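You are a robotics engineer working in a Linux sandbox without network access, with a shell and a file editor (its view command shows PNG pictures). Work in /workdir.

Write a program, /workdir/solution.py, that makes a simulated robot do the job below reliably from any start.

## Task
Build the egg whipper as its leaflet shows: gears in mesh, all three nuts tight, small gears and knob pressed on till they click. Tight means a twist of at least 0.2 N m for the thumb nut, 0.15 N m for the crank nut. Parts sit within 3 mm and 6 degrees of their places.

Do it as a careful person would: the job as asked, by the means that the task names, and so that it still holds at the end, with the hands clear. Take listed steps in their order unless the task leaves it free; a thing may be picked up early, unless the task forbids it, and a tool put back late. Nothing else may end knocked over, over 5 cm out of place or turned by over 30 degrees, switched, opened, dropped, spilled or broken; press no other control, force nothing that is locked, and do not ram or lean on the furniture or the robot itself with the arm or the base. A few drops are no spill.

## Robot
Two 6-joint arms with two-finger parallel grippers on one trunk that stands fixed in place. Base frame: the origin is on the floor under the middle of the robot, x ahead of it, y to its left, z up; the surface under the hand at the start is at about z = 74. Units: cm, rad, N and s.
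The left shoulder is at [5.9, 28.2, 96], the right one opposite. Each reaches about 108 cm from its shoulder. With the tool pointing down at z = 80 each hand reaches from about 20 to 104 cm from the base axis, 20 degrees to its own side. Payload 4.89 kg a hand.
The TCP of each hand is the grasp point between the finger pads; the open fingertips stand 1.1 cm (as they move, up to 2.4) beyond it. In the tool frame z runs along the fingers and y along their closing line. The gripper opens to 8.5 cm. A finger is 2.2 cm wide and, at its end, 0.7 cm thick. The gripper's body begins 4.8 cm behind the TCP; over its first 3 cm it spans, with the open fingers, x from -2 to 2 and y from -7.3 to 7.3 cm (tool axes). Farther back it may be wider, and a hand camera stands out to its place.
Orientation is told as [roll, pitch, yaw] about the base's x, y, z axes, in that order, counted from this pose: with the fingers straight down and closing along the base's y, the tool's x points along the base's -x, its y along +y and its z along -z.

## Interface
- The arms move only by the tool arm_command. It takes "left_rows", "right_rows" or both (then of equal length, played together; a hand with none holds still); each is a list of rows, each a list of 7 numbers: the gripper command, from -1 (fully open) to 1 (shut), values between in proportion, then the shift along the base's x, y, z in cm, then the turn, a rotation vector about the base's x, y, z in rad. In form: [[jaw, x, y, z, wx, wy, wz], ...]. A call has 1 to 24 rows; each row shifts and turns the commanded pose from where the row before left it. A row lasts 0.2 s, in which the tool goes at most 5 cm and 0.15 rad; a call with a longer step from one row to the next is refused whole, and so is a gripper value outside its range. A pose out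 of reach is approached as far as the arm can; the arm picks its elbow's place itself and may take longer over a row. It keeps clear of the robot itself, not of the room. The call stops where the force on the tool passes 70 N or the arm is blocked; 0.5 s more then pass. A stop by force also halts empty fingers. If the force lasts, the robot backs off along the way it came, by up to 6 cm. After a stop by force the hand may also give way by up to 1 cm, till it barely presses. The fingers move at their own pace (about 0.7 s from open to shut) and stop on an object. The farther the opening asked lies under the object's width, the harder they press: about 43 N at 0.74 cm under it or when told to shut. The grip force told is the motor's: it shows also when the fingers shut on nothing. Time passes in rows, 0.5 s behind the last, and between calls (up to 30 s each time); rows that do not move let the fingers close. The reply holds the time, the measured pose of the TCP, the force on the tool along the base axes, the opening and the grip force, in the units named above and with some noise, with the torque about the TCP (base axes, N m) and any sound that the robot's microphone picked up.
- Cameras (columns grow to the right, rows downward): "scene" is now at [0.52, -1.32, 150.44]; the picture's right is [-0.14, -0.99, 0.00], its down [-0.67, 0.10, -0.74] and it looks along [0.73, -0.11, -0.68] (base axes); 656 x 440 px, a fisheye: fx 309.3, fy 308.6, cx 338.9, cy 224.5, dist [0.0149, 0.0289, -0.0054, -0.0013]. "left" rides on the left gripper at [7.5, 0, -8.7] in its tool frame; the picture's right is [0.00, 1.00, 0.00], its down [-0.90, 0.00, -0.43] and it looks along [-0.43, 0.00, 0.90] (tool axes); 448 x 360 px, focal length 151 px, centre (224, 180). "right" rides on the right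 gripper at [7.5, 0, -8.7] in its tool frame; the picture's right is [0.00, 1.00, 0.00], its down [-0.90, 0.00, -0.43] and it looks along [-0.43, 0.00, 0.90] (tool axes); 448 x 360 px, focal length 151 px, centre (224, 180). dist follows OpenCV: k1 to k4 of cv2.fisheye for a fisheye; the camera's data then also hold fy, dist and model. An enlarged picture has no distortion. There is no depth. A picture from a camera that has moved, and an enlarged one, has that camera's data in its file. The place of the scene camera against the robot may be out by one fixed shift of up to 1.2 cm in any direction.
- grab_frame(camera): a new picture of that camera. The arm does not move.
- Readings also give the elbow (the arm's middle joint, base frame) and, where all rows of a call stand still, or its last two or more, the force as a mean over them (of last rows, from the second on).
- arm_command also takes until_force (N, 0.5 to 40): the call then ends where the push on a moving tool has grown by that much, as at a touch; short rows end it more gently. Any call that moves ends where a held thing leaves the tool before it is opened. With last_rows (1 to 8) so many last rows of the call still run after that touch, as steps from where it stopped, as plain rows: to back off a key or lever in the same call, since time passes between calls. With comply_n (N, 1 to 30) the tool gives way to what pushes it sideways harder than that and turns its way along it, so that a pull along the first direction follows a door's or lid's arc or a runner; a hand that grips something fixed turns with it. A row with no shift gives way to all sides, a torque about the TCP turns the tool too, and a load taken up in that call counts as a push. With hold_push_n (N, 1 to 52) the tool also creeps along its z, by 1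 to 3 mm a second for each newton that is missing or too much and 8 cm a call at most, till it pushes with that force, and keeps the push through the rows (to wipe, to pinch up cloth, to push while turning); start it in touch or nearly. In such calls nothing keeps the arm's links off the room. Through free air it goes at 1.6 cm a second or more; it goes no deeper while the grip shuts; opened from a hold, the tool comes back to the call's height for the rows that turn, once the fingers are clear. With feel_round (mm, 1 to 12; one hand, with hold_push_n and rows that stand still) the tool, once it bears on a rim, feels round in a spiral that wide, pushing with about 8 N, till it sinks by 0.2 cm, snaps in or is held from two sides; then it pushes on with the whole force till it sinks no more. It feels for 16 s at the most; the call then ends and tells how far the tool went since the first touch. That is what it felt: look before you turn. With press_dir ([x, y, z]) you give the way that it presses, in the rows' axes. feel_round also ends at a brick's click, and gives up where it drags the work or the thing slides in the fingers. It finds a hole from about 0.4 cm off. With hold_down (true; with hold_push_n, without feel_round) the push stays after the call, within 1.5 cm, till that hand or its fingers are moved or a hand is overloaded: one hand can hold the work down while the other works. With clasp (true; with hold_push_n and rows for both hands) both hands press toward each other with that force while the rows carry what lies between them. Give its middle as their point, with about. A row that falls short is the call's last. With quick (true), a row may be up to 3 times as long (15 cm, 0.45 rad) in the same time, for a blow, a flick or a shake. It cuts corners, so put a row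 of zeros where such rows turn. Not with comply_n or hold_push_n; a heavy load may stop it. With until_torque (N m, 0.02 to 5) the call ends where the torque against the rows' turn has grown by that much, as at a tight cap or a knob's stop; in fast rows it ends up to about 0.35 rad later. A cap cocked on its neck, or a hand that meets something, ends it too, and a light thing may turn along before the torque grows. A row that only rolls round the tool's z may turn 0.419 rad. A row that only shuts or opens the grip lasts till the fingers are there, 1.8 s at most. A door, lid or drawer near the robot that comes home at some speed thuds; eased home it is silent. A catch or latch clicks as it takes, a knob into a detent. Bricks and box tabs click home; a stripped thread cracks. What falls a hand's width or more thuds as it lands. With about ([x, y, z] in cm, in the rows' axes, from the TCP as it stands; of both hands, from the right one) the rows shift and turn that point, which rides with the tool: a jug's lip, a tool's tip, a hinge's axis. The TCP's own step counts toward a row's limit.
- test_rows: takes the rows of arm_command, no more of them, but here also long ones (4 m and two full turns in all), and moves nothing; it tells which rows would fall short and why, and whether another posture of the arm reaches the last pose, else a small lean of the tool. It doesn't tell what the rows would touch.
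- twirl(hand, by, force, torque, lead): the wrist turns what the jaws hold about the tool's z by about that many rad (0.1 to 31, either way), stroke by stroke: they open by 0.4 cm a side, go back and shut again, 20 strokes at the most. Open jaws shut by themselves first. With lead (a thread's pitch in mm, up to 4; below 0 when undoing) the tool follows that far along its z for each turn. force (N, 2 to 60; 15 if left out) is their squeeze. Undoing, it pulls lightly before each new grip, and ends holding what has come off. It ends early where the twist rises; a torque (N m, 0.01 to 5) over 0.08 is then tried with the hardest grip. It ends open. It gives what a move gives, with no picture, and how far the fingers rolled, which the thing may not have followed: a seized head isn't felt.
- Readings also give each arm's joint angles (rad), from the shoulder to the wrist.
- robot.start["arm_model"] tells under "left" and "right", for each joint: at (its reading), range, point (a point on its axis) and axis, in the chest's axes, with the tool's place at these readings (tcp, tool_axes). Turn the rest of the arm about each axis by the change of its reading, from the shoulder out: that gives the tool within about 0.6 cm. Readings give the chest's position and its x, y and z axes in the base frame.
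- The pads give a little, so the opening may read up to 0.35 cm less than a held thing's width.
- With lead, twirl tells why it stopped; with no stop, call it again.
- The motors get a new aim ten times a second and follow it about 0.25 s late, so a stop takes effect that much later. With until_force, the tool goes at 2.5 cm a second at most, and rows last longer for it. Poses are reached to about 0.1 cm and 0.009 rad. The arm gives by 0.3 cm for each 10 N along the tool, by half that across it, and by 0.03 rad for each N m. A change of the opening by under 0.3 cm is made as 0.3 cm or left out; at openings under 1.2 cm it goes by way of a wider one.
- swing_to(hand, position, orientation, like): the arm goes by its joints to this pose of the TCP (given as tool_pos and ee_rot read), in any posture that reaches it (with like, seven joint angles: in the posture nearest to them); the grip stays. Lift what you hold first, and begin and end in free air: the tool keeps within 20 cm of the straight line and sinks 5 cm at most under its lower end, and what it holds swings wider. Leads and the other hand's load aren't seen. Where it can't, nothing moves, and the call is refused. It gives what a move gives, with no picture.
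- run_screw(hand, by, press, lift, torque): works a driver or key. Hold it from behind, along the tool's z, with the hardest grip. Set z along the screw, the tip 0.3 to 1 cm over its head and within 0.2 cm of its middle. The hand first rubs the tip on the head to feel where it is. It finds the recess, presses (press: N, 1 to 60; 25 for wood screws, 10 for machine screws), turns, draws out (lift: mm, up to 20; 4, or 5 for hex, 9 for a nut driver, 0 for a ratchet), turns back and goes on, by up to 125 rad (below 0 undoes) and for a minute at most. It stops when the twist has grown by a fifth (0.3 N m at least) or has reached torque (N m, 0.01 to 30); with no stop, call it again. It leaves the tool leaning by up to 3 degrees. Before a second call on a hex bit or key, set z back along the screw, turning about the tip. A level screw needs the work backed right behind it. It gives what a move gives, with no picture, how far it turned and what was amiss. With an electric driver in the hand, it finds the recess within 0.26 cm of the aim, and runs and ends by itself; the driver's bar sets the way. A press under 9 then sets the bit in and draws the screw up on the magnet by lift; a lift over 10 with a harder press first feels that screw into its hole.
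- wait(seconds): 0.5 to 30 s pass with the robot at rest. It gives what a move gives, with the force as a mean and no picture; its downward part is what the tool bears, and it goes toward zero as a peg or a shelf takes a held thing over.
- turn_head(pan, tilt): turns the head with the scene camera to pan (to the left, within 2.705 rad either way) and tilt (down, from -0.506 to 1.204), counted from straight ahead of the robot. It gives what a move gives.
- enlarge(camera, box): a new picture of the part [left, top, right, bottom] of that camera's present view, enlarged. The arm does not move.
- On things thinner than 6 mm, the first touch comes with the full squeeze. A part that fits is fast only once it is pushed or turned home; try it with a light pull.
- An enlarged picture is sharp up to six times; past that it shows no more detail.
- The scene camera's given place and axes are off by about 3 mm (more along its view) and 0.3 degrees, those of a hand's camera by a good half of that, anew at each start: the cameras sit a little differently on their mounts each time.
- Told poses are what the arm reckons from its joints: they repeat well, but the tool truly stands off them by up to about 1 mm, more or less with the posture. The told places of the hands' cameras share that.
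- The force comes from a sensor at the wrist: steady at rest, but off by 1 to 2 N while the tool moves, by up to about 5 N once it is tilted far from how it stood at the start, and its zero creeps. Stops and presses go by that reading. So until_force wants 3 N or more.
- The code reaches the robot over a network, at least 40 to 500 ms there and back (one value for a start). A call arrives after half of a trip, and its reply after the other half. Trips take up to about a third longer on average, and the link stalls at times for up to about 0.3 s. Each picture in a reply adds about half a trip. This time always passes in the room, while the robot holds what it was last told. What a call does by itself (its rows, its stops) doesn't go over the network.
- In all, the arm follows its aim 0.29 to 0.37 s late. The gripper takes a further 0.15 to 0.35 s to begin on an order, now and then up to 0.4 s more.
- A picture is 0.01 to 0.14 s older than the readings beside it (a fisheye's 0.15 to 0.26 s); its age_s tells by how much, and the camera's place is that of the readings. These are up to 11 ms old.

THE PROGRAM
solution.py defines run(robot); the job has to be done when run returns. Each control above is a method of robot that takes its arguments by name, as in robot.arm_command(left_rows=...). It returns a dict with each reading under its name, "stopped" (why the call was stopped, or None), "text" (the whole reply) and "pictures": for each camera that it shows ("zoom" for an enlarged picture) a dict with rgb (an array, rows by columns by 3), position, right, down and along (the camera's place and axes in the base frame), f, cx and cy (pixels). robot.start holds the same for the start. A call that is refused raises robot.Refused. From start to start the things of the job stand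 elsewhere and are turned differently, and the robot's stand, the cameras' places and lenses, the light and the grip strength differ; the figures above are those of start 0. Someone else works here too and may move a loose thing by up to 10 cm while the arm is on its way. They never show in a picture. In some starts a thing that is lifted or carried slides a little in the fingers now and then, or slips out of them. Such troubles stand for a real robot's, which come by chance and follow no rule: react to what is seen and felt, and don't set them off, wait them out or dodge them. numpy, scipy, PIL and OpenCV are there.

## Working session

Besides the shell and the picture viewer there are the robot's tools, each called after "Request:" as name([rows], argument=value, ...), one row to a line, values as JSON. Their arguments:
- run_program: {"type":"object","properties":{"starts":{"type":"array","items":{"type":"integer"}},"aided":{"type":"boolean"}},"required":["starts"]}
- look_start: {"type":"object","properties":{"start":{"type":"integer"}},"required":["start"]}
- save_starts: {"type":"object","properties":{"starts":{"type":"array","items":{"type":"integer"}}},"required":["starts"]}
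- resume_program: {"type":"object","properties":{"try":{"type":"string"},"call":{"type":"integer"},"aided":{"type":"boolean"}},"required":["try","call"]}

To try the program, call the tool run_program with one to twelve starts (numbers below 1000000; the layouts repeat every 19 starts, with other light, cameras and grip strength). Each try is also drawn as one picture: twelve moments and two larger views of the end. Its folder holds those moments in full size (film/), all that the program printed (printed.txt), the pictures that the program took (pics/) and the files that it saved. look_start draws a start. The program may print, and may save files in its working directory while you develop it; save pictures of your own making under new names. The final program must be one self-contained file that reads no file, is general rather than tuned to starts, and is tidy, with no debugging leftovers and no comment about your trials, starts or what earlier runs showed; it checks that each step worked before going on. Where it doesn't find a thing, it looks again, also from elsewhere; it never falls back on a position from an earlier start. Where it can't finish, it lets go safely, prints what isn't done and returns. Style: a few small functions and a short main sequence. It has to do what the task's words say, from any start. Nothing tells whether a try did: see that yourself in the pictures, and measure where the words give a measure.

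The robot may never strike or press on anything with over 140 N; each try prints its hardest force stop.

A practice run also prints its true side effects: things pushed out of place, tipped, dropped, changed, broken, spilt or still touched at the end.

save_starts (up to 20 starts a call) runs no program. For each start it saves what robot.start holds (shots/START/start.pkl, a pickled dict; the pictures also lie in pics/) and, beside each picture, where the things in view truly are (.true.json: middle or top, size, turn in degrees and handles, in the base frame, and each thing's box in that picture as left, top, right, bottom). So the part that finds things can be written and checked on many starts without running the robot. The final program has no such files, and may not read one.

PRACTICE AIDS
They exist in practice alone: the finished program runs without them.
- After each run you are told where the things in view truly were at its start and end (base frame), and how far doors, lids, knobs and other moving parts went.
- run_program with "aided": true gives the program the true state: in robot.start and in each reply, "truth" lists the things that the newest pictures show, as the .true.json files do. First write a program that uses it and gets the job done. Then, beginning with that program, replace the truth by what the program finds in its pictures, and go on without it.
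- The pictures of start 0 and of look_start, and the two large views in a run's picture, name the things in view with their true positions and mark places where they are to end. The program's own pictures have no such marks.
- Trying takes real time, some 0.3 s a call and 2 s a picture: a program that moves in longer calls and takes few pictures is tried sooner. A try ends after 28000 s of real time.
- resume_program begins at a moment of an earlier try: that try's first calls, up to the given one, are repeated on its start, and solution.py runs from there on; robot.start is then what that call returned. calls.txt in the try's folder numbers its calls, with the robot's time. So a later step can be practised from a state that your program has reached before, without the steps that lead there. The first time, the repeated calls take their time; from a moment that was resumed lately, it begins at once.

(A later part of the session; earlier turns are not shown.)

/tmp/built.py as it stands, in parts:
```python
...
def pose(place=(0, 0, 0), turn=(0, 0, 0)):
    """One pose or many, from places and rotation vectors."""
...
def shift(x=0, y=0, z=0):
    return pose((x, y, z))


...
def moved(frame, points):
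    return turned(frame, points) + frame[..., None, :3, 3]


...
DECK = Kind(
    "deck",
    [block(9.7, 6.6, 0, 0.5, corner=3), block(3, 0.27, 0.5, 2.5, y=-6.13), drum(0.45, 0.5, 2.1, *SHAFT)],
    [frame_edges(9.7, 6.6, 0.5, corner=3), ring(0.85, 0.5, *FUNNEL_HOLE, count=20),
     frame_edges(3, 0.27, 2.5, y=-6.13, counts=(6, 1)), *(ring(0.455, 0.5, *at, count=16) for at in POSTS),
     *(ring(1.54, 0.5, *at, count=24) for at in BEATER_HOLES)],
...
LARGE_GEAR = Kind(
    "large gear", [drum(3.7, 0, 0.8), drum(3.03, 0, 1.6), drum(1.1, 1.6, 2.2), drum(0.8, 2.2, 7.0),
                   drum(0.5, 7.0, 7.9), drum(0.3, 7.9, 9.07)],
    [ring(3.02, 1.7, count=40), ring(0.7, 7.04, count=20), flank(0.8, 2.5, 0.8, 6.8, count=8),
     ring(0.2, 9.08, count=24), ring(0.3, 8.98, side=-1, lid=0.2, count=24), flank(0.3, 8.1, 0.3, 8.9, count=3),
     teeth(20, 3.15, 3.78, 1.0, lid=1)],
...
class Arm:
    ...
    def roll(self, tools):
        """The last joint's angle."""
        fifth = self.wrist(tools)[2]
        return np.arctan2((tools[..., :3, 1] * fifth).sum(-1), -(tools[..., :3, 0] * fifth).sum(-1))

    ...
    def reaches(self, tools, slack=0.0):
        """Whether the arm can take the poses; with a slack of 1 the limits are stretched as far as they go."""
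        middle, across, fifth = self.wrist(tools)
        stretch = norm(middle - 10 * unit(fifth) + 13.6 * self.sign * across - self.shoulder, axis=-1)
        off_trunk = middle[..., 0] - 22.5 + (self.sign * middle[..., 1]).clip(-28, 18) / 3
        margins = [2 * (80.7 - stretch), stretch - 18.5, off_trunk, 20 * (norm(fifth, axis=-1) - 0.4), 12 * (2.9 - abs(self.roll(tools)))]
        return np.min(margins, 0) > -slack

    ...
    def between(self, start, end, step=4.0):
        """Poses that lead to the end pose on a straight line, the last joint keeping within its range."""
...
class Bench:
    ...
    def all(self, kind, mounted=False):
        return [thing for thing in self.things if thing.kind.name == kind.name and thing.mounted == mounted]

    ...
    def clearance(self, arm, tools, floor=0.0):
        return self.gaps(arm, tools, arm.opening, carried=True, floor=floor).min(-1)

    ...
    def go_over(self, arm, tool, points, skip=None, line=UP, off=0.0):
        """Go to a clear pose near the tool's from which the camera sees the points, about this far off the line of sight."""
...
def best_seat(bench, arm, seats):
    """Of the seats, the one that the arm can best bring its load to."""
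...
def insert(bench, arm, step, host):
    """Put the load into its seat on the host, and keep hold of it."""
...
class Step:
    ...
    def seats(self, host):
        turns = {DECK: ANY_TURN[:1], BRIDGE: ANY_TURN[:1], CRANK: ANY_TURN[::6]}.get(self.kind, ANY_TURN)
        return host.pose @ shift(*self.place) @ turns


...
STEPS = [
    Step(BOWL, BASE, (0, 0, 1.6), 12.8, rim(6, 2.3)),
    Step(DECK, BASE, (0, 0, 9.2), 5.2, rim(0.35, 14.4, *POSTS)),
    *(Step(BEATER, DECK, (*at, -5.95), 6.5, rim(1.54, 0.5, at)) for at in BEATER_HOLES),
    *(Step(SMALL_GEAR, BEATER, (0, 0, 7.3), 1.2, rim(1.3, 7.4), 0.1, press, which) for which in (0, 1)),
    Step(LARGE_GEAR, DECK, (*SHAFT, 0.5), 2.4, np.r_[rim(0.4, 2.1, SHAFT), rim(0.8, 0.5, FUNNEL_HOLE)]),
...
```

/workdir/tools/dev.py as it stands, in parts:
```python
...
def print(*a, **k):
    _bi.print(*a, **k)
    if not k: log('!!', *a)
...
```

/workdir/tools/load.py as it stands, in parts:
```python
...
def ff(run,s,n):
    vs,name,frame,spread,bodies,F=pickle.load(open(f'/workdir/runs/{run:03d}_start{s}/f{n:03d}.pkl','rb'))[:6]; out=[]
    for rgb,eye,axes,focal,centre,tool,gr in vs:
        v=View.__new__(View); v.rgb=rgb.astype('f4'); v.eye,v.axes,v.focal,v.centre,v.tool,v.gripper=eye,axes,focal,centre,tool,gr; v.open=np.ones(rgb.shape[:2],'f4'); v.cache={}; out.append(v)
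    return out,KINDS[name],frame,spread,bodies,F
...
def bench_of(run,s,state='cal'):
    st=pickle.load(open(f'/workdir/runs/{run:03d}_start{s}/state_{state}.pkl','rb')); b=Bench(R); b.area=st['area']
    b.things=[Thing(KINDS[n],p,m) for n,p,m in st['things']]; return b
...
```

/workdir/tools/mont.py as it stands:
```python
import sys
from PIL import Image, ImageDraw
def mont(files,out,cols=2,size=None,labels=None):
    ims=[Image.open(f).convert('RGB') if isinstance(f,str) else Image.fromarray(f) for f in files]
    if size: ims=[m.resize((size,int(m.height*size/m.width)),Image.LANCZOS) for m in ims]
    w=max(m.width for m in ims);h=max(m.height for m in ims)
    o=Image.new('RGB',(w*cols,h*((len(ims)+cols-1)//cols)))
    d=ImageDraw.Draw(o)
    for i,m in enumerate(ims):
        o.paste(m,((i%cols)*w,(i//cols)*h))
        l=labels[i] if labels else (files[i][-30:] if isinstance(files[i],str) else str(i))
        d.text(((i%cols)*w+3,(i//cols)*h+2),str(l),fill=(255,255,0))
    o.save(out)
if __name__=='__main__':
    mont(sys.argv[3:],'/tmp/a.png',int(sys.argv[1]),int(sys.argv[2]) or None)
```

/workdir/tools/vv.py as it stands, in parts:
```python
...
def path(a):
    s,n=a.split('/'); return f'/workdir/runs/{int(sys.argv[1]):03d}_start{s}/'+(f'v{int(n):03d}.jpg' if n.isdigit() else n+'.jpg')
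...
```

Request:
run_program(starts=[91,92,93,94,95,96,97,98,99,100])

```text
start 91: the program ran to its end; ended at 1387 s after 658 calls; force stops 0; side effects: none; picture: runs/034_start91/film.png
truly, at the start (base frame, cm): whipper base middle [61.1, -6.4, 81.2], turned -90.0 degrees; whipper bowl middle [59.7, -24.8, 77.8], turned -91.0 degrees; gear deck middle [48.4, 17.8, 76.2], turned -7.0 degrees; bridge plate middle [72.3, 20.0, 75.8], turned -93.0 degrees; beater middle [70.9, -37.9, 78.2], turned -122.0 degrees; beater middle [93.4, -30.6, 78.2], turned 5.0 degrees; large gear middle [83.0, -11.2, 78.5], turned -82.0 degrees; spacer sleeve middle [79.8, 31.8, 75.3], turned 71.0 degrees; spacer sleeve middle [68.6, 41.8, 75.3], turned 90.0 degrees; crank arm middle [74.5, 3.1, 75.2], turned 97.0 degrees; funnel middle [79.7, -34.3, 80.1], turned -94.0 degrees; yolk strainer middle [44.0, -35.6, 74.9], turned 50.0 degrees; small gear middle [41.2, -3.0, 74.8], turned -154.0 degrees; small gear middle [101.1, -42.4, 74.8], turned -114.0 degrees; thumb nut middle [82.2, 21.7, 74.8], turned -46.0 degrees; thumb nut middle [48.5, 37.1, 74.8], turned 54.0 degrees
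truly, at the end (base frame, cm): whipper base middle [61.1, -6.3, 81.2], turned -90.0 degrees; whipper bowl middle [61.5, -6.4, 79.4], turned -91.0 degrees; gear deck middle [61.8, -6.4, 84.5], turned -90.0 degrees; bridge plate middle [63.5, -6.3, 86.8], turned -90.0 degrees; beater middle [59.7, -4.2, 81.5], turned 92.0 degrees; beater middle [59.8, -8.5, 81.5], turned 158.0 degrees; large gear middle [65.1, -2.8, 88.3], turned -80.0 degrees; spacer sleeve middle [61.7, 1.8, 85.1], turned 65.0 degrees; spacer sleeve middle [61.7, -14.6, 85.1], turned 81.0 degrees; crank arm middle [64.2, -0.4, 92.0], turned 110.0 degrees; funnel middle [64.7, -9.8, 86.1], turned -94.0 degrees; yolk strainer middle [64.7, -9.7, 89.4], turned 19.0 degrees; small gear middle [59.7, -4.2, 85.4], turned 62.0 degrees; small gear middle [59.8, -8.5, 85.4], turned 50.0 degrees; thumb nut middle [61.7, -14.5, 88.0], turned -75.0 degrees; thumb nut middle [61.7, 1.9, 88.0], turned 25.0 degrees
Trouble: the right arm stopped: stopped in row 7 (right hand): the held thing left the tool; the commanded pose is now the measured one.
Trouble: the knob has ridden up in the fingers.
Trouble: the strainer has ridden up in the fingers.
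The egg whipper is built.

start 92: the program ran to its end; ended at 1224 s after 523 calls; force stops 0; side effects: none; picture: runs/034_start92/film.png
truly, at the start (base frame, cm): whipper base middle [67.6, -6.0, 81.2], turned -87.0 degrees; whipper bowl middle [64.5, -29.6, 77.8], turned -96.0 degrees; gear deck middle [54.1, 13.7, 76.5], turned -178.0 degrees; bridge plate middle [74.5, 17.1, 75.8], turned -93.0 degrees; beater middle [53.4, -20.3, 78.2], turned 6.0 degrees; beater middle [42.2, -28.2, 78.2], turned -126.0 degrees; large gear middle [50.2, -10.8, 78.5], turned 17.0 degrees; spacer sleeve middle [83.8, 23.9, 75.3], turned -60.0 degrees; spacer sleeve middle [73.3, 43.9, 75.3], turned 133.0 degrees; crank arm middle [85.7, 2.4, 75.2], turned -105.0 degrees; funnel middle [91.1, -31.7, 77.3], turned 123.0 degrees; yolk strainer middle [91.8, -46.0, 74.9], turned 52.0 degrees; small gear middle [46.8, -41.8, 74.8], turned -15.0 degrees; small gear middle [61.7, -41.7, 74.8], turned 93.0 degrees; thumb nut middle [70.0, 31.7, 74.8], turned 159.0 degrees; thumb nut middle [85.9, 35.1, 74.8], turned 120.0 degrees
truly, at the end (base frame, cm): whipper base middle [67.6, -6.0, 81.2], turned -87.0 degrees; whipper bowl middle [68.1, -5.9, 79.4], turned -76.0 degrees; gear deck middle [68.3, -6.0, 84.5], turned -87.0 degrees; bridge plate middle [70.0, -5.8, 86.8], turned -87.0 degrees; beater middle [66.1, -4.0, 81.5], turned -151.0 degrees; beater middle [66.4, -8.2, 81.5], turned 84.0 degrees; large gear middle [71.5, -2.3, 88.3], turned -165.0 degrees; spacer sleeve middle [67.7, 2.2, 85.1], turned -59.0 degrees; spacer sleeve middle [68.6, -14.2, 85.1], turned 133.0 degrees; crank arm middle [70.4, 0.1, 92.0], turned 114.0 degrees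; funnel middle [71.4, -9.3, 86.1], turned 121.0 degrees; yolk strainer middle [71.5, -9.3, 89.4], turned 49.0 degrees; small gear middle [66.1, -4.0, 85.4], turned -177.0 degrees; small gear middle [66.4, -8.2, 85.4], turned -94.0 degrees; thumb nut middle [67.8, 2.2, 88.0], turned 138.0 degrees; thumb nut middle [68.7, -14.1, 88.0], turned 82.0 degrees
The egg whipper is built.

start 93: the program ran to its end; ended at 1301 s after 534 calls; force stops 0; side effects: none; picture: runs/034_start93/film.png
truly, at the start (base frame, cm): whipper base middle [53.2, 2.1, 81.2], turned 94.0 degrees; whipper bowl middle [53.5, -20.0, 77.8], turned -107.0 degrees; gear deck middle [64.5, 25.4, 76.6], turned -86.0 degrees; bridge plate middle [77.5, 26.3, 75.8], turned -86.0 degrees; beater middle [87.0, -26.2, 78.2], turned 155.0 degrees; beater middle [75.3, 8.4, 78.2], turned 0.0 degrees; large gear middle [69.4, -4.2, 78.5], turned 101.0 degrees; spacer sleeve middle [53.8, 17.8, 75.3], turned -180.0 degrees; spacer sleeve middle [91.9, 32.1, 75.3], turned -78.0 degrees; crank arm middle [85.4, -16.5, 75.2], turned -97.0 degrees; funnel middle [80.1, -0.6, 77.3], turned -136.0 degrees; yolk strainer middle [95.0, -46.3, 74.9], turned 165.0 degrees; small gear middle [98.1, -32.6, 74.8], turned -158.0 degrees; small gear middle [59.9, -34.3, 74.8], turned 37.0 degrees; thumb nut middle [84.0, 7.2, 74.8], turned 4.0 degrees; thumb nut middle [58.9, 52.2, 74.8], turned 63.0 degrees
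truly, at the end (base frame, cm): whipper base middle [53.2, 2.2, 81.2], turned 94.0 degrees; whipper bowl middle [52.5, 2.1, 79.4], turned -92.0 degrees; gear deck middle [52.6, 2.1, 84.5], turned 94.0 degrees; bridge plate middle [50.8, 1.9, 86.8], turned 94.0 degrees; beater middle [54.8, 0.1, 81.5], turned 14.0 degrees; beater middle [54.4, 4.3, 81.5], turned 120.0 degrees; large gear middle [49.4, -1.6, 88.3], turned 105.0 degrees; spacer sleeve middle [52.1, 10.3, 85.1], turned -177.0 degrees; spacer sleeve middle [53.1, -6.1, 85.1], turned -87.0 degrees; crank arm middle [50.2, -4.1, 92.0], turned -73.0 degrees; funnel middle [49.5, 5.3, 86.1], turned -57.0 degrees; yolk strainer middle [49.5, 5.3, 89.4], turned 163.0 degrees; small gear middle [54.4, 4.3, 85.4], turned -1.0 degrees; small gear middle [54.8, 0.1, 85.4], turned -119.0 degrees; thumb nut middle [52.0, 10.3, 88.0], turned -28.0 degrees; thumb nut middle [53.1, -6.1, 88.0], turned 28.0 degrees
Trouble: the bowl has moved.
The egg whipper is built.

start 94: the program ran to its end; ended at 411 s after 264 calls; force stops 0; side effects: none; picture: runs/034_start94/film.png
truly, at the start (base frame, cm): whipper base middle [51.3, -13.3, 81.2], turned 87.0 degrees; whipper bowl middle [58.1, -33.4, 77.8], turned -102.0 degrees; gear deck middle [49.7, 6.9, 76.6], turned -174.0 degrees; bridge plate middle [67.3, 12.7, 75.8], turned -87.0 degrees; beater middle [71.2, -27.1, 79.0], turned -91.0 degrees; beater middle [62.8, -44.8, 78.2], turned 30.0 degrees; large gear middle [70.2, -14.8, 78.5], turned 34.0 degrees; spacer sleeve middle [52.0, 23.9, 75.3], turned -4.0 degrees; spacer sleeve middle [70.8, 25.4, 75.3], turned -105.0 degrees; crank arm middle [78.4, -4.9, 75.2], turned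 177.0 degrees; funnel middle [71.1, -39.2, 80.1], turned -91.0 degrees; yolk strainer middle [81.7, -39.7, 74.9], turned 17.0 degrees; small gear middle [33.4, -21.4, 74.8], turned -44.0 degrees; small gear middle [93.9, -51.3, 74.8], turned -35.0 degrees; thumb nut middle [74.7, 39.3, 74.8], turned -127.0 degrees; thumb nut middle [65.2, -1.7, 74.8], turned 51.0 degrees
truly, at the end (base frame, cm): whipper base middle [51.3, -13.3, 81.2], turned 87.0 degrees; whipper bowl middle [50.8, -13.3, 79.4], turned -102.0 degrees; gear deck middle [50.8, -13.3, 84.5], turned 87.0 degrees; bridge plate middle [67.3, 12.7, 75.8], turned -87.0 degrees; large gear middle [70.3, -14.8, 78.5], turned 38.0 degrees; spacer sleeve middle [52.0, 23.9, 75.3], turned -4.0 degrees; spacer sleeve middle [70.8, 25.4, 75.3], turned -105.0 degrees; crank arm middle [78.4, -4.9, 75.2], turned 177.0 degrees; funnel middle [70.9, -39.2, 80.1], turned -89.0 degrees; yolk strainer middle [81.7, -39.7, 74.9], turned 17.0 degrees; small gear middle [52.7, -15.5, 85.3], turned -49.0 degrees; small gear middle [52.9, -11.3, 85.3], turned -31.0 degrees; thumb nut middle [74.7, 39.3, 74.8], turned -127.0 degrees; thumb nut middle [65.2, -1.7, 74.8], turned 51.0 degrees; crank nut middle [70.5, -0.8, 74.8], turned 40.0 degrees; crank knob middle [65.6, 28.6, 75.2], turned -105.0 degrees
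Trouble: the right arm finds no clear way.
Trouble: the right arm finds no clear way.
Trouble: the right arm finds no clear way.
Trouble: the right arm finds no clear way.
Trouble: the right arm finds no clear way.
Trouble: the right arm finds no clear way.
Not done: the large gear is not mounted, the sleeve is not mounted, the sleeve is not mounted, the bridge is not mounted, the thumb nut is not mounted, the thumb nut is not mounted, the crank is not mounted, the crank nut is not mounted, the knob is not mounted, the funnel is not mounted, the strainer is not mounted.

start 95: the program ran to its end; ended at 1455 s after 697 calls; force stops 1, the hardest at 73 N; side effects: none; picture: runs/034_start95/film.png
truly, at the start (base frame, cm): whipper base middle [50.4, -4.6, 81.2], turned 104.0 degrees; whipper bowl middle [57.3, -26.9, 77.8], turned -71.0 degrees; gear deck middle [47.9, 19.6, 76.2], turned -4.0 degrees; bridge plate middle [70.0, 17.7, 75.8], turned -100.0 degrees; beater middle [85.8, -41.4, 78.2], turned 165.0 degrees; beater middle [63.9, -39.7, 78.2], turned 174.0 degrees; large gear middle [71.4, -10.2, 78.5], turned 31.0 degrees; spacer sleeve middle [60.8, 35.2, 75.3], turned -49.0 degrees; spacer sleeve middle [45.0, 30.0, 75.3], turned -47.0 degrees; crank arm middle [71.3, 1.0, 75.2], turned -61.0 degrees; funnel middle [95.5, -29.4, 77.3], turned -68.0 degrees; yolk strainer middle [82.7, -34.4, 74.9], turned 80.0 degrees; small gear middle [38.3, -26.9, 74.8], turned -76.0 degrees; small gear middle [42.5, -35.0, 74.8], turned 21.0 degrees; thumb nut middle [79.0, 27.5, 74.8], turned -52.0 degrees; thumb nut middle [42.2, 40.8, 74.8], turned 52.0 degrees
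truly, at the end (base frame, cm): whipper base middle [50.1, -8.2, 81.2], turned 97.0 degrees; whipper bowl middle [49.6, -8.1, 79.4], turned -59.0 degrees; gear deck middle [49.6, -8.2, 84.5], turned 97.0 degrees; bridge plate middle [47.7, -8.5, 86.8], turned 96.0 degrees; beater middle [51.3, -5.9, 81.5], turned 106.0 degrees; large gear middle [46.6, -12.1, 88.3], turned -68.0 degrees; spacer sleeve middle [48.5, -0.1, 85.1], turned -56.0 degrees; spacer sleeve middle [50.5, -16.5, 85.1], turned -57.0 degrees; crank arm middle [47.7, -14.5, 92.0], turned -65.0 degrees; funnel middle [46.2, -5.0, 86.1], turned -59.0 degrees; yolk strainer middle [46.2, -5.0, 89.4], turned 91.0 degrees; small gear middle [51.8, -10.1, 85.4], turned -150.0 degrees; small gear middle [51.3, -5.9, 85.4], turned 6.0 degrees; thumb nut middle [48.6, -0.1, 88.0], turned -87.0 degrees; thumb nut middle [50.4, -16.4, 88.0], turned 20.0 degrees; crank nut middle [46.6, -12.1, 92.5], turned 108.0 degrees
Trouble: the right arm stopped: stopped in row 11 (right hand): the held thing left the tool; the commanded pose is now the measured one.
Trouble: the fingers met something beside the small gear.
Trouble: the fingers met something beside the small gear.
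Trouble: the right arm stopped: stopped in row 1 (right hand): the force on the tool passed its limit at 73 N (the readings are from after the stop); the commanded pose is now the measured one.
Trouble: the fingers met something beside the small gear.
Trouble: the right arm stopped: stopped in row 5 (right hand): the held thing left the tool; the commanded pose is now the measured one.
The egg whipper is built.

start 96: the program ran to its end; ended at 1146 s after 486 calls; force stops 0; side effects: none; picture: runs/034_start96/film.png
truly, at the start (base frame, cm): whipper base middle [52.9, -2.2, 81.2], turned 73.0 degrees; whipper bowl middle [62.7, -34.3, 77.8], turned 94.0 degrees; gear deck middle [77.1, 41.5, 75.2], turned -29.0 degrees; bridge plate middle [74.7, 18.3, 75.8], turned -91.0 degrees; beater middle [60.0, -18.4, 78.2], turned 110.0 degrees; beater middle [85.0, -24.7, 78.2], turned 165.0 degrees; large gear middle [74.6, -2.5, 78.5], turned 92.0 degrees; spacer sleeve middle [36.2, 6.3, 75.3], turned 83.0 degrees; spacer sleeve middle [38.8, 22.8, 75.3], turned -74.0 degrees; crank arm middle [88.3, 19.6, 75.2], turned 170.0 degrees; funnel middle [88.9, -40.5, 77.3], turned -63.0 degrees; yolk strainer middle [90.1, -52.4, 74.9], turned 96.0 degrees; small gear middle [51.5, -23.6, 74.8], turned -7.0 degrees; small gear middle [69.2, -15.1, 74.8], turned -176.0 degrees; thumb nut middle [58.4, 30.8, 74.8], turned -15.0 degrees; thumb nut middle [45.5, 23.9, 74.8], turned -144.0 degrees
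truly, at the end (base frame, cm): whipper base middle [52.9, -2.2, 81.2], turned 73.0 degrees; whipper bowl middle [52.3, -2.0, 79.4], turned 97.0 degrees; gear deck middle [52.3, -1.9, 84.5], turned 73.0 degrees; bridge plate middle [50.5, -1.5, 86.8], turned 73.0 degrees; beater middle [53.6, -4.6, 81.5], turned -137.0 degrees; beater middle [54.7, -0.5, 81.5], turned 103.0 degrees; large gear middle [48.0, -4.3, 88.3], turned 176.0 degrees; spacer sleeve middle [49.8, -9.8, 85.1], turned 59.0 degrees; spacer sleeve middle [54.7, 5.9, 85.1], turned -67.0 degrees; crank arm middle [47.9, -6.9, 92.0], turned -92.0 degrees; funnel middle [50.5, 2.3, 86.1], turned -7.0 degrees; yolk strainer middle [50.5, 2.3, 89.4], turned 92.0 degrees; small gear middle [53.6, -4.6, 85.4], turned 99.0 degrees; small gear middle [54.7, -0.5, 85.4], turned 99.0 degrees; thumb nut middle [49.8, -9.8, 88.0], turned -43.0 degrees; thumb nut middle [54.7, 5.8, 88.0], turned -178.0 degrees
The egg whipper is built.

start 97: the program ran to its end; ended at 929 s after 582 calls; force stops 0; side effects: none; picture: runs/034_start97/film.png
truly, at the start (base frame, cm): whipper base middle [59.2, -5.1, 81.2], turned 177.0 degrees; whipper bowl middle [53.8, -23.7, 77.8], turned -7.0 degrees; gear deck middle [54.5, 18.8, 76.6], turned 9.0 degrees; bridge plate middle [79.0, 16.6, 75.8], turned -85.0 degrees; beater middle [88.6, -5.6, 78.2], turned 70.0 degrees; beater middle [68.6, -25.9, 78.2], turned -19.0 degrees; large gear middle [78.8, -11.5, 78.5], turned -114.0 degrees; spacer sleeve middle [63.9, 29.8, 75.3], turned -134.0 degrees; spacer sleeve middle [83.8, 35.4, 75.3], turned -48.0 degrees; crank arm middle [92.1, 26.9, 75.2], turned -12.0 degrees; funnel middle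 [97.8, -31.1, 77.3], turned -42.0 degrees; yolk strainer middle [103.8, -40.8, 74.9], turned -92.0 degrees; small gear middle [66.3, -40.3, 74.8], turned 34.0 degrees; small gear middle [54.5, -37.4, 74.8], turned 67.0 degrees; thumb nut middle [90.4, 41.0, 74.8], turned -25.0 degrees; crank knob middle [86.5, 2.0, 75.2], turned -164.0 degrees
truly, at the end (base frame, cm): whipper base middle [59.3, -5.1, 81.2], turned 177.0 degrees; whipper bowl middle [59.2, -5.9, 79.4], turned 85.0 degrees; gear deck middle [59.3, -5.8, 84.5], turned 177.0 degrees; bridge plate middle [59.2, -7.5, 86.8], turned 177.0 degrees; beater middle [61.5, -3.9, 81.5], turned -12.0 degrees; large gear middle [62.6, -9.4, 88.3], turned -107.0 degrees; spacer sleeve middle [51.0, -5.3, 85.1], turned -142.0 degrees; spacer sleeve middle [67.5, -6.2, 85.1], turned -50.0 degrees; crank arm middle [92.1, 26.9, 75.2], turned -12.0 degrees; funnel middle [97.8, -31.1, 77.3], turned -42.0 degrees; yolk strainer middle [103.8, -40.8, 74.9], turned -92.0 degrees; small gear middle [57.3, -3.6, 85.4], turned 56.0 degrees; small gear middle [61.5, -3.9, 85.4], turned 71.0 degrees; thumb nut middle [52.3, 20.6, 74.8], turned 86.0 degrees; thumb nut middle [67.4, -6.2, 88.0], turned -52.0 degrees; crank nut middle [83.5, -2.8, 74.8], turned 91.0 degrees
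Trouble: the thumb nut has moved.
Trouble: the left arm stopped: stopped in row 6 (left hand): the held thing left the tool; the commanded pose is now the measured one.
Trouble: the thumb nut cannot be gripped where it lies.
Trouble: the thumb nut has moved.
Trouble: the fingers met something beside the thumb nut.
Trouble: the thumb nut cannot be gripped where it lies.
Trouble: the thumb nut has moved.
Trouble: the fingers met something beside the thumb nut.
Not done: the thumb nut is not mounted, the crank is not mounted, the crank nut is not mounted, the knob is not mounted, the funnel is not mounted, the strainer is not mounted.

start 98: the program ran to its end; ended at 581 s after 404 calls; force stops 0; side effects: none; picture: runs/034_start98/film.png
truly, at the start (base frame, cm): whipper base middle [58.5, 5.0, 81.2], turned -94.0 degrees; whipper bowl middle [57.7, -18.4, 77.8], turned -87.0 degrees; gear deck middle [48.4, 32.3, 76.5], turned 33.0 degrees; bridge plate middle [64.9, 33.8, 75.8], turned -71.0 degrees; beater middle [75.4, -32.7, 78.2], turned -164.0 degrees; beater middle [54.3, -32.8, 78.2], turned 179.0 degrees; large gear middle [73.9, -1.4, 78.5], turned -83.0 degrees; spacer sleeve middle [43.1, 49.3, 75.3], turned 85.0 degrees; spacer sleeve middle [54.7, 52.3, 75.3], turned 98.0 degrees; crank arm middle [85.6, 31.6, 75.2], turned 57.0 degrees; funnel middle [45.9, -36.9, 77.3], turned 11.0 degrees; yolk strainer middle [81.0, -42.7, 74.9], turned 25.0 degrees; small gear middle [43.0, 6.0, 74.8], turned -113.0 degrees; small gear middle [39.8, -11.6, 74.8], turned 44.0 degrees; thumb nut middle [48.3, 49.1, 74.8], turned -2.0 degrees; crank nut middle [72.1, 8.0, 74.8], turned 111.0 degrees
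truly, at the end (base frame, cm): whipper base middle [58.5, 5.0, 81.2], turned -94.0 degrees; whipper bowl middle [59.2, 5.0, 79.4], turned -77.0 degrees; gear deck middle [59.2, 5.0, 84.5], turned -94.0 degrees; bridge plate middle [64.9, 33.8, 75.8], turned -71.0 degrees; beater middle [57.1, 3.0, 81.5], turned -159.0 degrees; beater middle [57.4, 7.3, 81.5], turned 178.0 degrees; large gear middle [48.6, -14.7, 78.5], turned -59.0 degrees; spacer sleeve middle [43.1, 49.3, 75.3], turned 85.0 degrees; spacer sleeve middle [54.7, 52.3, 75.3], turned 98.0 degrees; crank arm middle [85.6, 31.6, 75.2], turned 57.0 degrees; funnel middle [45.9, -36.9, 77.3], turned 11.0 degrees; yolk strainer middle [81.0, -42.7, 74.9], turned 25.0 degrees; small gear middle [57.0, 3.0, 85.3], turned -96.0 degrees; small gear middle [57.4, 7.3, 85.3], turned 41.0 degrees; thumb nut middle [48.3, 49.1, 74.8], turned -2.0 degrees; thumb nut middle [39.5, 33.3, 74.8], turned 180.0 degrees
Trouble: the right arm stopped: stopped in row 5 (right hand): the held thing left the tool; the commanded pose is now the measured one.
Trouble: the fingers met something beside the large gear.
Trouble: the fingers met something beside the large gear.
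Trouble: the fingers met something beside the large gear.
Trouble: the large gear has shifted in the fingers.
Trouble: the large gear has shifted in the fingers.
Not done: the large gear is not mounted, the sleeve is not mounted, the sleeve is not mounted, the bridge is not mounted, the thumb nut is not mounted, the thumb nut is not mounted, the crank is not mounted, the crank nut is not mounted, the knob is not mounted, the funnel is not mounted, the strainer is not mounted.

start 99: the program ran to its end; ended at 1239 s after 506 calls; force stops 0; side effects: none; picture: runs/034_start99/film.png
truly, at the start (base frame, cm): whipper base middle [51.7, 1.7, 81.2], turned 148.0 degrees; whipper bowl middle [55.6, -21.1, 77.8], turned -82.0 degrees; gear deck middle [50.2, 26.2, 76.6], turned -26.0 degrees; bridge plate middle [69.6, 23.8, 75.8], turned -93.0 degrees; beater middle [88.0, -27.4, 78.2], turned 46.0 degrees; beater middle [62.8, -35.6, 78.2], turned -136.0 degrees; large gear middle [76.7, -6.4, 78.5], turned 121.0 degrees; spacer sleeve middle [86.2, 33.8, 75.3], turned 54.0 degrees; spacer sleeve middle [79.2, 23.3, 75.3], turned 44.0 degrees; crank arm middle [74.7, 4.4, 75.2], turned 180.0 degrees; funnel middle [72.4, -33.6, 80.1], turned -93.0 degrees; yolk strainer middle [82.8, -38.5, 74.9], turned -166.0 degrees; small gear middle [38.7, -24.7, 74.8], turned 24.0 degrees; small gear middle [91.0, -41.3, 74.8], turned -74.0 degrees; thumb nut middle [80.6, 43.9, 74.8], turned 143.0 degrees; thumb nut middle [62.7, 42.2, 74.8], turned -177.0 degrees
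truly, at the end (base frame, cm): whipper base middle [51.7, 1.7, 81.2], turned 148.0 degrees; whipper bowl middle [51.3, 1.2, 79.4], turned -23.0 degrees; gear deck middle [51.3, 1.1, 84.5], turned 148.0 degrees; bridge plate middle [50.4, -0.4, 86.8], turned 148.0 degrees; beater middle [54.2, 1.7, 81.5], turned -64.0 degrees; beater middle [50.6, 3.9, 81.5], turned -69.0 degrees; large gear middle [52.5, -3.6, 88.3], turned -103.0 degrees; spacer sleeve middle [58.3, -3.2, 85.1], turned 49.0 degrees; spacer sleeve middle [44.3, 5.5, 85.1], turned 47.0 degrees; crank arm middle [55.0, -4.3, 92.0], turned -16.0 degrees; funnel middle [46.8, 0.5, 86.1], turned -54.0 degrees; yolk strainer middle [46.8, 0.5, 89.4], turned -169.0 degrees; small gear middle [54.2, 1.7, 85.4], turned -74.0 degrees; small gear middle [50.6, 3.9, 85.4], turned 32.0 degrees; thumb nut middle [44.4, 5.5, 88.0], turned 116.0 degrees; thumb nut middle [58.3, -3.2, 88.0], turned 165.0 degrees
Trouble: the strainer has moved.
The egg whipper is built.

start 100: the program ran to its end; ended at 1306 s after 506 calls; force stops 0; side effects: none; picture: runs/034_start100/film.png
truly, at the start (base frame, cm): whipper base middle [46.1, -10.5, 81.2], turned -3.0 degrees; whipper bowl middle [62.4, -38.4, 77.8], turned -67.0 degrees; gear deck middle [62.6, 11.1, 76.6], turned -97.0 degrees; bridge plate middle [75.5, 9.6, 75.8], turned -97.0 degrees; beater middle [73.9, -51.7, 78.2], turned -155.0 degrees; beater middle [63.0, -25.8, 78.2], turned -67.0 degrees; large gear middle [81.1, -20.8, 78.5], turned -163.0 degrees; spacer sleeve middle [51.5, 28.5, 75.3], turned 60.0 degrees; spacer sleeve middle [75.8, 30.2, 75.3], turned 144.0 degrees; crank arm middle [67.3, -14.6,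 75.2], turned 141.0 degrees; funnel middle [77.4, -43.2, 80.1], turned -88.0 degrees; yolk strainer middle [87.6, -52.1, 74.9], turned 121.0 degrees; small gear middle [54.8, -52.2, 74.8], turned 164.0 degrees; small gear middle [51.9, -24.4, 74.8], turned 57.0 degrees; thumb nut middle [95.8, 13.7, 74.8], turned -114.0 degrees; thumb nut middle [49.3, 3.0, 74.8], turned -175.0 degrees
truly, at the end (base frame, cm): whipper base middle [46.1, -10.5, 81.2], turned -3.0 degrees; whipper bowl middle [46.1, -9.8, 79.4], turned -84.0 degrees; gear deck middle [46.2, -9.8, 84.5], turned -3.0 degrees; bridge plate middle [46.2, -8.0, 86.8], turned -3.0 degrees; beater middle [48.2, -11.9, 81.5], turned 30.0 degrees; beater middle [43.9, -11.8, 81.5], turned 147.0 degrees; large gear middle [42.8, -6.2, 88.3], turned -159.0 degrees; spacer sleeve middle [37.9, -9.5, 85.1], turned 60.0 degrees; spacer sleeve middle [54.4, -10.3, 85.1], turned 149.0 degrees; crank arm middle [40.3, -7.1, 92.0], turned -161.0 degrees; funnel middle [49.8, -7.0, 86.1], turned -34.0 degrees; yolk strainer middle [49.8, -7.0, 89.4], turned 115.0 degrees; small gear middle [48.2, -11.9, 85.4], turned -51.0 degrees; small gear middle [43.9, -11.8, 85.4], turned -82.0 degrees; thumb nut middle [54.3, -10.2, 88.0], turned -147.0 degrees; thumb nut middle [38.0, -9.5, 88.0], turned 146.0 degrees
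The egg whipper is built.
```

```bash
cd /workdir; cat tools/lg.sh; echo; tools/lg.sh 34 94 "step 6" 32 0 190
```

```text
#!/bin/bash
# lg.sh RUN START FROM_PATTERN N [skip]
awk "/$3/,0" /workdir/runs/$(printf %03d $1)_start$2/log.txt | grep -v " wait " | sed -E 's/ d=\[[^]]*\]//; s/ dyaw.*//; s/ +/ /g; s/ n=1//; s/\[ /[/g; s/(\.[0-9]{2})[0-9]/\1/g; s/ M=\[[^]]*\]//; s/; the commanded pose is now.*//; s/ fit / /; s/sup=//' | cut -c1-${6:-130} | tail -n +${5:-1} | head -$4

-- step 6 large gear call 162
 v076 large gear 0.82 at [70.23 -14.65 74.01] tilt=[0.00 0. ]
 pick right large gear [70.23 -14.65 74.01] tilt 0
 v077 large gear n=2 0.82 at [70.24 -14.66 74.01] tilt=[-0. 0.]
 v078 large gear 0.81 at [70.23 -14.63 74.00] tilt=[-0.00 -0.00]
 held open=1.60
!! Trouble: the right arm finds no clear way.
-- step 6 large gear call 178
 v079 large gear 0.80 at [70.25 -14.67 74.10] tilt=[-0.00 -0.00]
 v080 large gear 0.81 at [70.23 -14.67 74.02] tilt=[-0. -0.00]
 pick right large gear [70.25 -14.67 74.10] tilt 0
 v081 large gear n=2 0.78 at [70.24 -14.69 74.08] tilt=[-0.00 -0.00]
 v082 large gear 0.81 at [70.25 -14.70 74.04] tilt=[-0.00 -0.00]
 held open=1.60
!! Trouble: the right arm finds no clear way.
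-- step 6 large gear call 195
 v083 large gear 0.83 at [70.25 -14.70 74.16] tilt=[-0.00 -0.00]
 v084 large gear 0.84 at [70.23 -14.71 74.02 ] tilt=[-0. -0.]
 pick right large gear [70.25 -14.70 74.16] tilt 0
 v085 large gear n=2 0.74 at [70.23 -14.72 74.12] tilt=[-0.00 -0. ]
 v086 large gear 0.83 at [70.23 -14.73 74.09] tilt=[-0.00 -0. ]
 v087 large gear 0.81 at [70.26 -14.67 74.08] tilt=[-0.01 0.00]
 held open=1.60
!! Trouble: the right arm finds no clear way.
-- step 6 large gear call 212
 v088 large gear 0.80 at [70.28 -14.76 74.19] tilt=[-0.00 0.00]
 v089 large gear 0.87 at [70.27 -14.75 74.02] tilt=[-0.00 -0. ]
 pick right large gear [70.27 -14.75 74.02] tilt 0
 v090 large gear n=2 0.80 at [70.28 -14.73 74.05] tilt=[-0.00 -0. ]
 v091 large gear 0.78 at [70.31 -14.77 74.02] tilt=[-0.00 -0.00]
 v092 large gear 0.79 at [70.31 -14.77 74.05] tilt=[-0.01 -0.00]
 v093 large gear 0.79 at [70.31 -14.78 74.06] tilt=[-0.01 -0. ]
```

```bash
cd /workdir; cat src/55_finding.py
```

```text
# ---------------------------------------------------------------- finding things

def overview(bench):
    """The whole table from the head's camera, with both arms out of the way."""
    for arm in bench.arms:
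        bench.park(arm)
    bench.robot.turn_head(pan=0, tilt=0.8)
    boxes = [[u - 72, v - 72, u + 72, v + 72] for u in (338, 225, 455) for v in (275, 175)]
    pictures = [bench.robot.enlarge(camera="scene", box=box)["pictures"]["zoom"] for box in boxes]
    return View(mosaic(pictures), mount=bench.head_mount)


def survey(view, area):
    """Everything that this view shows on the table."""
    things = []
    for kind in SEARCH_ORDER:
        margin = {RACK: [[0, 0], [0, -12]], EGG_TRAY: [[0, -12], [0, 0]]}.get(kind, 0)
        for frame in likely(view, kind, area + margin)[:1]:
            things.append(Thing(kind, frame))
            view.cover(kind.blocks[kind is RACK:], frame)
    return things


def likely(view, kind, area, count=6):
    return [frame for score, frame in candidates(view, kind, area, count) if score > LEAST_SCORE.get(kind, 0.3)]


def square(centre, half):
    return centre[:2] + array([[-half], [half]])


def table_views(bench):
    """Views that cover the table, each with its area: what has changed in the head's, all of that, then the hands'."""
    view = overview(bench)
    for mask, margin in ((view.changed_since(bench.first_view), [[-2, -20], [0, 25]]), (1, 0)):
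        view.limit(mask)
        yield view, bench.area + margin
    for place in grid((86, 62, 38), (14, -12, 40, -38), [TABLE]):
        arm = bench.arms[int(place[1] < 0)]
        with suppress(NoWay):
            bench.go_over(arm, arm.unrolled(pose(place + 26 * UP) @ DOWN), place[None])
            yield arm.look(place, 20), square(place, 19).clip(*bench.area)


def sightings(bench, kind):
    """Things that may be of this kind: those that are known, then those that a new search turns up."""
    yield from bench.all(kind)
    kind, offered = bench.looks(kind), []
    for view, area in table_views(bench):
        for thing in bench.things:
            if thing.mounted or thing.kind.grip:
                view.cover(thing.kind.blocks, thing.pose)
        for thing in [Thing(kind, frame) for frame in likely(view, kind, area)[:3]]:
            if all(norm(thing.middle - middle) > 3 for middle in offered):
                offered.append(thing.middle)
                bench.things.append(thing)
                yield thing


def find(bench, kind, examine):
    """The first thing of this kind that stands up to a close look, and what that look gave."""
    for thing in sightings(bench, kind):
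        result = examine(thing)
        if result:
            return thing, result
        bench.things.remove(thing)
    raise Trouble(f"the {kind.name} cannot be found")


def calibrate(bench, arm, base):
    """Learn how the hand's camera truly sits, from views of the base at several turns of the wrist."""
    middle, views, arm.mount = base.pose[:3, 3] + 5 * UP, [], shift()
    for yaw in (-2.2, -0.7, 0.8, 2.3):
        bench.travel(arm, arm.unrolled(shift(*middle[:2], TABLE + 24) @ DOWN) @ spin(yaw))
        views.append(arm.look(middle, 13))
    frame = next((frame for view in views for frame in likely(view, BASE, square(middle, 12))), None)
    if frame is None:
        return False
    singly = [refine([view], BASE, frame, (0.8, 0.8, 0.6, 0.003, 0.003, 0.05), [])[0] for view in views]
    edges = [visible(view, BASE.edges, seen, [(BASE.blocks, seen)]) for view, seen in zip(views, singly)]
    spread = array([0.5, 0.5, 0.01, 0.002, 0.002, 0.05, 0.3, 0.3, 0.3, 0.006, 0.006, 0.006])

    def mount(x):
        return pose(CAMERA + x[6:9], x[9:]) @ pose(-CAMERA)

    def where(x, view):
        return view.tool @ inv(view.tool @ mount(x)) @ nudged(frame, x[:6])

    def misfits(x):
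        gaps = [moved(where(x, view) - seen, thinned(BASE.edges, 12)[:, :3]) for view, seen in zip(views, singly)]
        return np.r_[np.ravel(gaps) / 0.1, x / spread]

    x = fit(views, edges, where, least_squares(misfits, np.zeros(12), loss="cauchy").x, spread, window=0.12)
    if min(borne_out(view, rows, where(x, view)) for view, rows in zip(views, edges)) < 0.68:
        return False
    arm.mount, base.pose = mount(x), nudged(frame, x[:6])
    return True


def take_stock(bench):
    """Find the parts, and set all three cameras right by the base."""
    def examine(base):
        seen = base.pose
        return all(calibrate(bench, arm, base) for arm in bench.arms) and list((base.pose - seen)[:2, 3])

    view = overview(bench)
    bench.first_view, bench.area = view.thumbnail(), table_extent(view)
    bench.things = survey(view, bench.area)
    base, error = find(bench, BASE, examine)
    base.mounted = True
    if norm(error) < 2.5:
        bench.head_mount = shift(*error)
        for thing in bench.things:
            thing.pose = thing.pose if thing is base else bench.head_mount @ thing.pose


def resting_spread(kind):
    return array([0.2, 0.2, 0.1 + 8 * kind.lean, 0.004 + kind.lean, 0.004 + kind.lean, 0.08])


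def guesses(bench, arm, thing, reach):
    """How a loose thing may lie within reach of where it is expected, the likeliest first: in any of its rests, or as left."""
    kind = bench.looks(thing.kind)
    wide = arm.look(thing.middle, kind.span + reach + 1)
    for other in bench.all(kind) + bench.all(kind, mounted=True) + bench.all(LEAFLET) * (kind.name in bench.dropped):
        if other is not thing:
            wide.cover(other.kind.blocks, other.pose)
    rated = []
    for rest in kind.rests:
        for rank, (score, frame) in enumerate(candidates(wide, kind, square(thing.middle, reach + 1), 3, [rest])):
            guess = Thing(kind, frame)
            hidden = 1 - in_sight(wide.eye, guess.outline, bench.hiding(guess, thing)).mean()
            rated.append((score - 0.08 * rank - 0.3 * hidden - 0.01 * norm(guess.middle - thing.middle), guess))
    rated.sort(key=lambda one: -one[0])
    as_left = [Thing(kind, thing.pose, handled=True)] * (thing.handled and reach < 5)
    return as_left + [guess for score, guess in rated[:6] if score > rated[0][0] - 0.3]


@dataclass
class Match:
    """A guess at how a thing lies, fitted to some views."""
    guess: Thing
    views: list
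    merit: float = 0.0           # how much of the views it explains
    support: float = 1.0         # in the least favourable view


def match(bench, views, guess, skip, leaning=False):
    """Fit the guess to the views, as resting on the table or as leaning on something."""
    kind, bodies = guess.kind, bench.hiding(guess, skip)
    spread = resting_spread(kind) * ([3, 3, 1, 1, 1, 3] if abs(guess.pose[2, 2]) < 0.7 else 1)
    frame, support = refine(views, kind, guess.pose, (0.5, 0.5, 0.8, 0.35, 0.35, 0.25) if leaning else spread, bodies)
    result = Match(replace(guess, pose=frame), views)
    bonus = 0.1 * guess.handled + 0.12 * (frame[2, 2] > 0.7) - 0.15 * leaning
    for view in views:
        if len(views) > 1:
            frame, support = refine([view], kind, result.guess.pose, (0.06, 0.06, 0.06, 0.003, 0.003, 0.01), bodies)
        edges = visible(view, kind.edges, frame, [(kind.blocks, frame)])
        shown = view.outline(placed(frame, edges))[2].sum()
        result.merit += shown * (2 * support - 1 + edge_score(view, edges, frame[None], 0.05)[0] + bonus)
        result.support = min(result.support, support)
    return result


def identify(bench, arm, thing, tool, options):
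    """The best of the guesses about one place, if it is borne out from above and, in doubt, from one side as well."""
    def look_at(guess):
        return arm.look(guess.middle, guess.kind.span + 0.7)

    def ranked(matches, least):
        return sorted((one for one in matches if one.support > least), key=lambda one: -one.merit)

    place, dropped, matches = options[0], thing.kind.name in bench.dropped, []
    tool = pose(place.middle - thing.middle) @ tool
    if norm(place.middle - thing.middle) > 4:
        bench.go_over(arm, tool, place.outline, thing)
    for guess in options:
        views, reverse = [look_at(guess)], pose(guess.middle) @ spin(pi) @ pose(-guess.middle) @ guess.pose
        either_way = [guess] + [Thing(guess.kind, reverse)] * int(abs(reverse[2, 2]) < 0.7 and not guess.handled)
        matches += [match(bench, views, one, thing) for one in either_way]
    matches = ranked(matches, 0.45)[:4]
    if matches and (dropped or matches[0].support < 0.8):
        bench.go_over(arm, tool, place.outline, thing, unit(matches[0].views[0].eye - place.middle), 0.5)
        pairs = [(one.views + [look_at(one.guess)], one.guess) for one in matches]
        matches = ranked([match(bench, views, guess, thing) for views, guess in pairs], 0.55)
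        if dropped and not (matches and matches[0].support > 0.85):
            matches = ranked(matches + [match(bench, views, guess, thing, leaning=True) for views, guess in pairs], 0.55)
    return matches[0] if matches else None


def inspect(bench, arm, thing, tool):
    """Look down on a loose thing and measure it. Returns the view, or None if the thing is not about there."""
    for reach in (3.0, 12.0):
        bench.go_over(arm, tool, thing.outline, thing)
        options = guesses(bench, arm, thing, reach)
        while options:
            together = [guess for guess in options if norm(guess.middle - options[0].middle) < 4]
            options = [guess for guess in options if guess not in together]
            with suppress(NoWay):
                found = identify(bench, arm, thing, tool, together)
                if found:
                    thing.pose = found.guess.pose
                    thing.kind = UPRIGHT[thing.kind.name] if thing.pose[2, 2] > 0.7 else found.guess.kind
                    return found.views[0]


def bare_places(bench, radius):
    """Places on the table with room for a thing of this radius, the roomiest first."""
    view = overview(bench)
    xs, ys = np.arange(30, 90, 0.5), np.arange(-50, 50, 0.5)
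    places = grid(xs, ys, [TABLE])
    light = tint(view.rgb)[..., 0]
    smooth = abs(cv2.GaussianBlur(light, (0, 0), 1.5) - cv2.GaussianBlur(light, (0, 0), 5)) < 0.05
    bare = sample(view.likeness("bare") * smooth, view.project(places)) > 0.2
    for blocks, frame in bench.bodies(places, 0):
        bare &= distance(moved(inv(frame), places + 0.5 * UP), [one[:5] + [-99, 99] for one in blocks]) > 0.5
    room = 0.5 * cv2.distanceTransform(np.pad(bare.reshape(len(xs), -1), 1).astype("u1"), cv2.DIST_L2, 5)[1:-1, 1:-1].ravel()
    rated = [(rate, pose(place)) for rate, place in zip(room[room > radius + 1], places[room > radius + 1])]
    return [frame for _, frame in distinct(rated, 16, 6.0)] if rated else []
```

```bash
cd /workdir; cat > /tmp/r1.py <<'E'
import sys; sys.path.insert(0,'/workdir/tools')
from load import *
b=bench_of(34,94,'s05')
for t in b.things: print(t.kind.name,t.mounted,t.pose[:3,3],end='; ')
vs,k,fr,sp,bod,F=ff(34,94,78)
arm=b.arms[1]; thing=b.all(LARGE_GEAR)[0]; thing.pose=F
arm.load=thing; arm.hold=inv(vs[0].tool)@F; arm.aim=arm.tool=shift(z=3)@vs[0].tool; arm.opening=1.6
print('\naim',arm.aim, 'roll',arm.roll(arm.aim))
step=STEPS[6]; host=b.all(DECK,True)[0]
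seat=best_seat(b,arm,step.seats(host)); print('seat',seat)
orig=b.route
def route(arm,goal):
    print('goal',goal,'roll',arm.roll(goal),'clear',b.clearance(arm,array([arm.aim,goal])),'reach',arm.reaches(goal[None]))
    P=arm.between(shift(z=15)@arm.aim,goal,1.5); print(b.clearance(arm,P), arm.reaches(P,1))
    return orig(arm,goal)
b.route=route; arm.follow=lambda p:print('ok',len(p))
b.go_over(arm, shift(z=step.entry) @ seat @ inv(arm.hold), moved(host.pose, step.marks))
E
OMP_NUM_THREADS=1 python3 /tmp/r1.py 2>&1 | tail -32
```

```text
rack False [ 73.92  -15.535  74.   ]; beater True [ 52.663 -15.399  77.244]; beater True [ 52.922 -11.185  77.249]; base True [ 50.781 -13.224  74.011]; deck True [ 50.787 -13.225  83.211]; bridge False [65.651 12.855 75.223]; large gear False [ 70.388 -14.665  74.   ]; small gear True [ 52.734 -15.406  84.546]; small gear True [ 52.961 -11.146  84.549]; funnel False [ 73.953 -40.617  74.   ]; bowl True [ 50.907 -13.174  75.611]; leaflet False [ 84.65  -12.204  74.   ]; egg tray False [ 63.902 -57.142  74.   ]; strainer False [ 82.061 -39.575  74.   ]; crank False [81.231 -4.87  74.   ]; thumb nut False [65.293 -1.501 74.   ]; thumb nut False [74.75  39.707 74.   ]; sleeve False [70.966 25.707 74.   ]; sleeve False [52.052 24.222 74.   ]; crank nut False [70.589 -0.635 74.   ]; knob False [65.249 27.275 75.15 ]; 
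aim [[ -0.999   0.037  -0.008  70.275]
 [  0.037   0.999   0.002 -14.651]
 [  0.008   0.002  -1.     84.09 ]
 [  0.      0.      0.      1.   ]] roll 0.24213519344539283
seat [[  0.999   0.05    0.001  47.205]
 [ -0.05    0.999  -0.    -16.601]
 [ -0.001   0.      1.     83.713]
 [  0.      0.      0.      1.   ]]
goal [[ -0.999   0.048  -0.014  54.957]
 [  0.048   0.999   0.001 -13.445]
 [  0.014   0.     -1.     96.198]
 [  0.      0.      0.      1.   ]] roll 0.3317973205465003 clear [0.438 2.132] reach [ True]
[9.617 8.714 7.481 6.315 5.25  4.343 3.688 3.358 2.935 2.396 2.132] [ True  True  True  True  True  True  True  True  True  True  True]
Traceback (most recent call last):
  File "/tmp/r1.py", line 17, in <module>
    b.go_over(arm, shift(z=step.entry) @ seat @ inv(arm.hold), moved(host.pose, step.marks))
    ~~~~~~~~~^^^^^^^^^^^^^^^^^^^^^^^^^^^^^^^^^^^^^^^^^^^^^^^^^^^^^^^^^^^^^^^^^^^^^^^^^^^^^^^
  File "/workdir/src/50_bench.py", line 123, in go_over
    self.travel(arm, tools[(costs - 2 * in_sight(eyes, points, bodies).mean(-1)).argmin()])
    ~~~~~~~~~~~^^^^^^^^^^^^^^^^^^^^^^^^^^^^^^^^^^^^^^^^^^^^^^^^^^^^^^^^^^^^^^^^^^^^^^^^^^^^
  File "/workdir/src/50_bench.py", line 100, in travel
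    arm.follow(self.route(arm, goal))
               ~~~~~~~~~~^^^^^^^^^^^
  File "/tmp/r1.py", line 15, in route
    return orig(arm,goal)
  File "/workdir/src/50_bench.py", line 95, in route
    raise NoWay(f"the {arm.side} arm finds no clear way")
load.NoWay: the right arm finds no clear way
```

```bash
cd /workdir; grep -m2 "overview\|stock" runs/034_start94/log.txt | cut -c1-400; python3 -c "
import cv2
im=cv2.imread('runs/034_start94/v001.jpg'); print(im.shape); cv2.imwrite('/tmp/vv.png',im[150:950,500:1700])"
```

```text
  v001 overview
stock rack(74,-16) beater(71,-27) beater(63,-45) base(51,-13) deck(51,7) bridge(66,13) large gear(70,-15) small gear(33,-21) small gear(94,-51) funnel(74,-41) bowl(58,-33) leaflet(85,-12) egg tray(64,-57) strainer(82,-40) crank(81,-5) thumb nut(65,-2) thumb nut(75,40) sleeve(71,26) sleeve(52,24) crank nut(71,-1) knob(65,27) head [ 0.545 -0.275]
(1171, 1734, 3)
```

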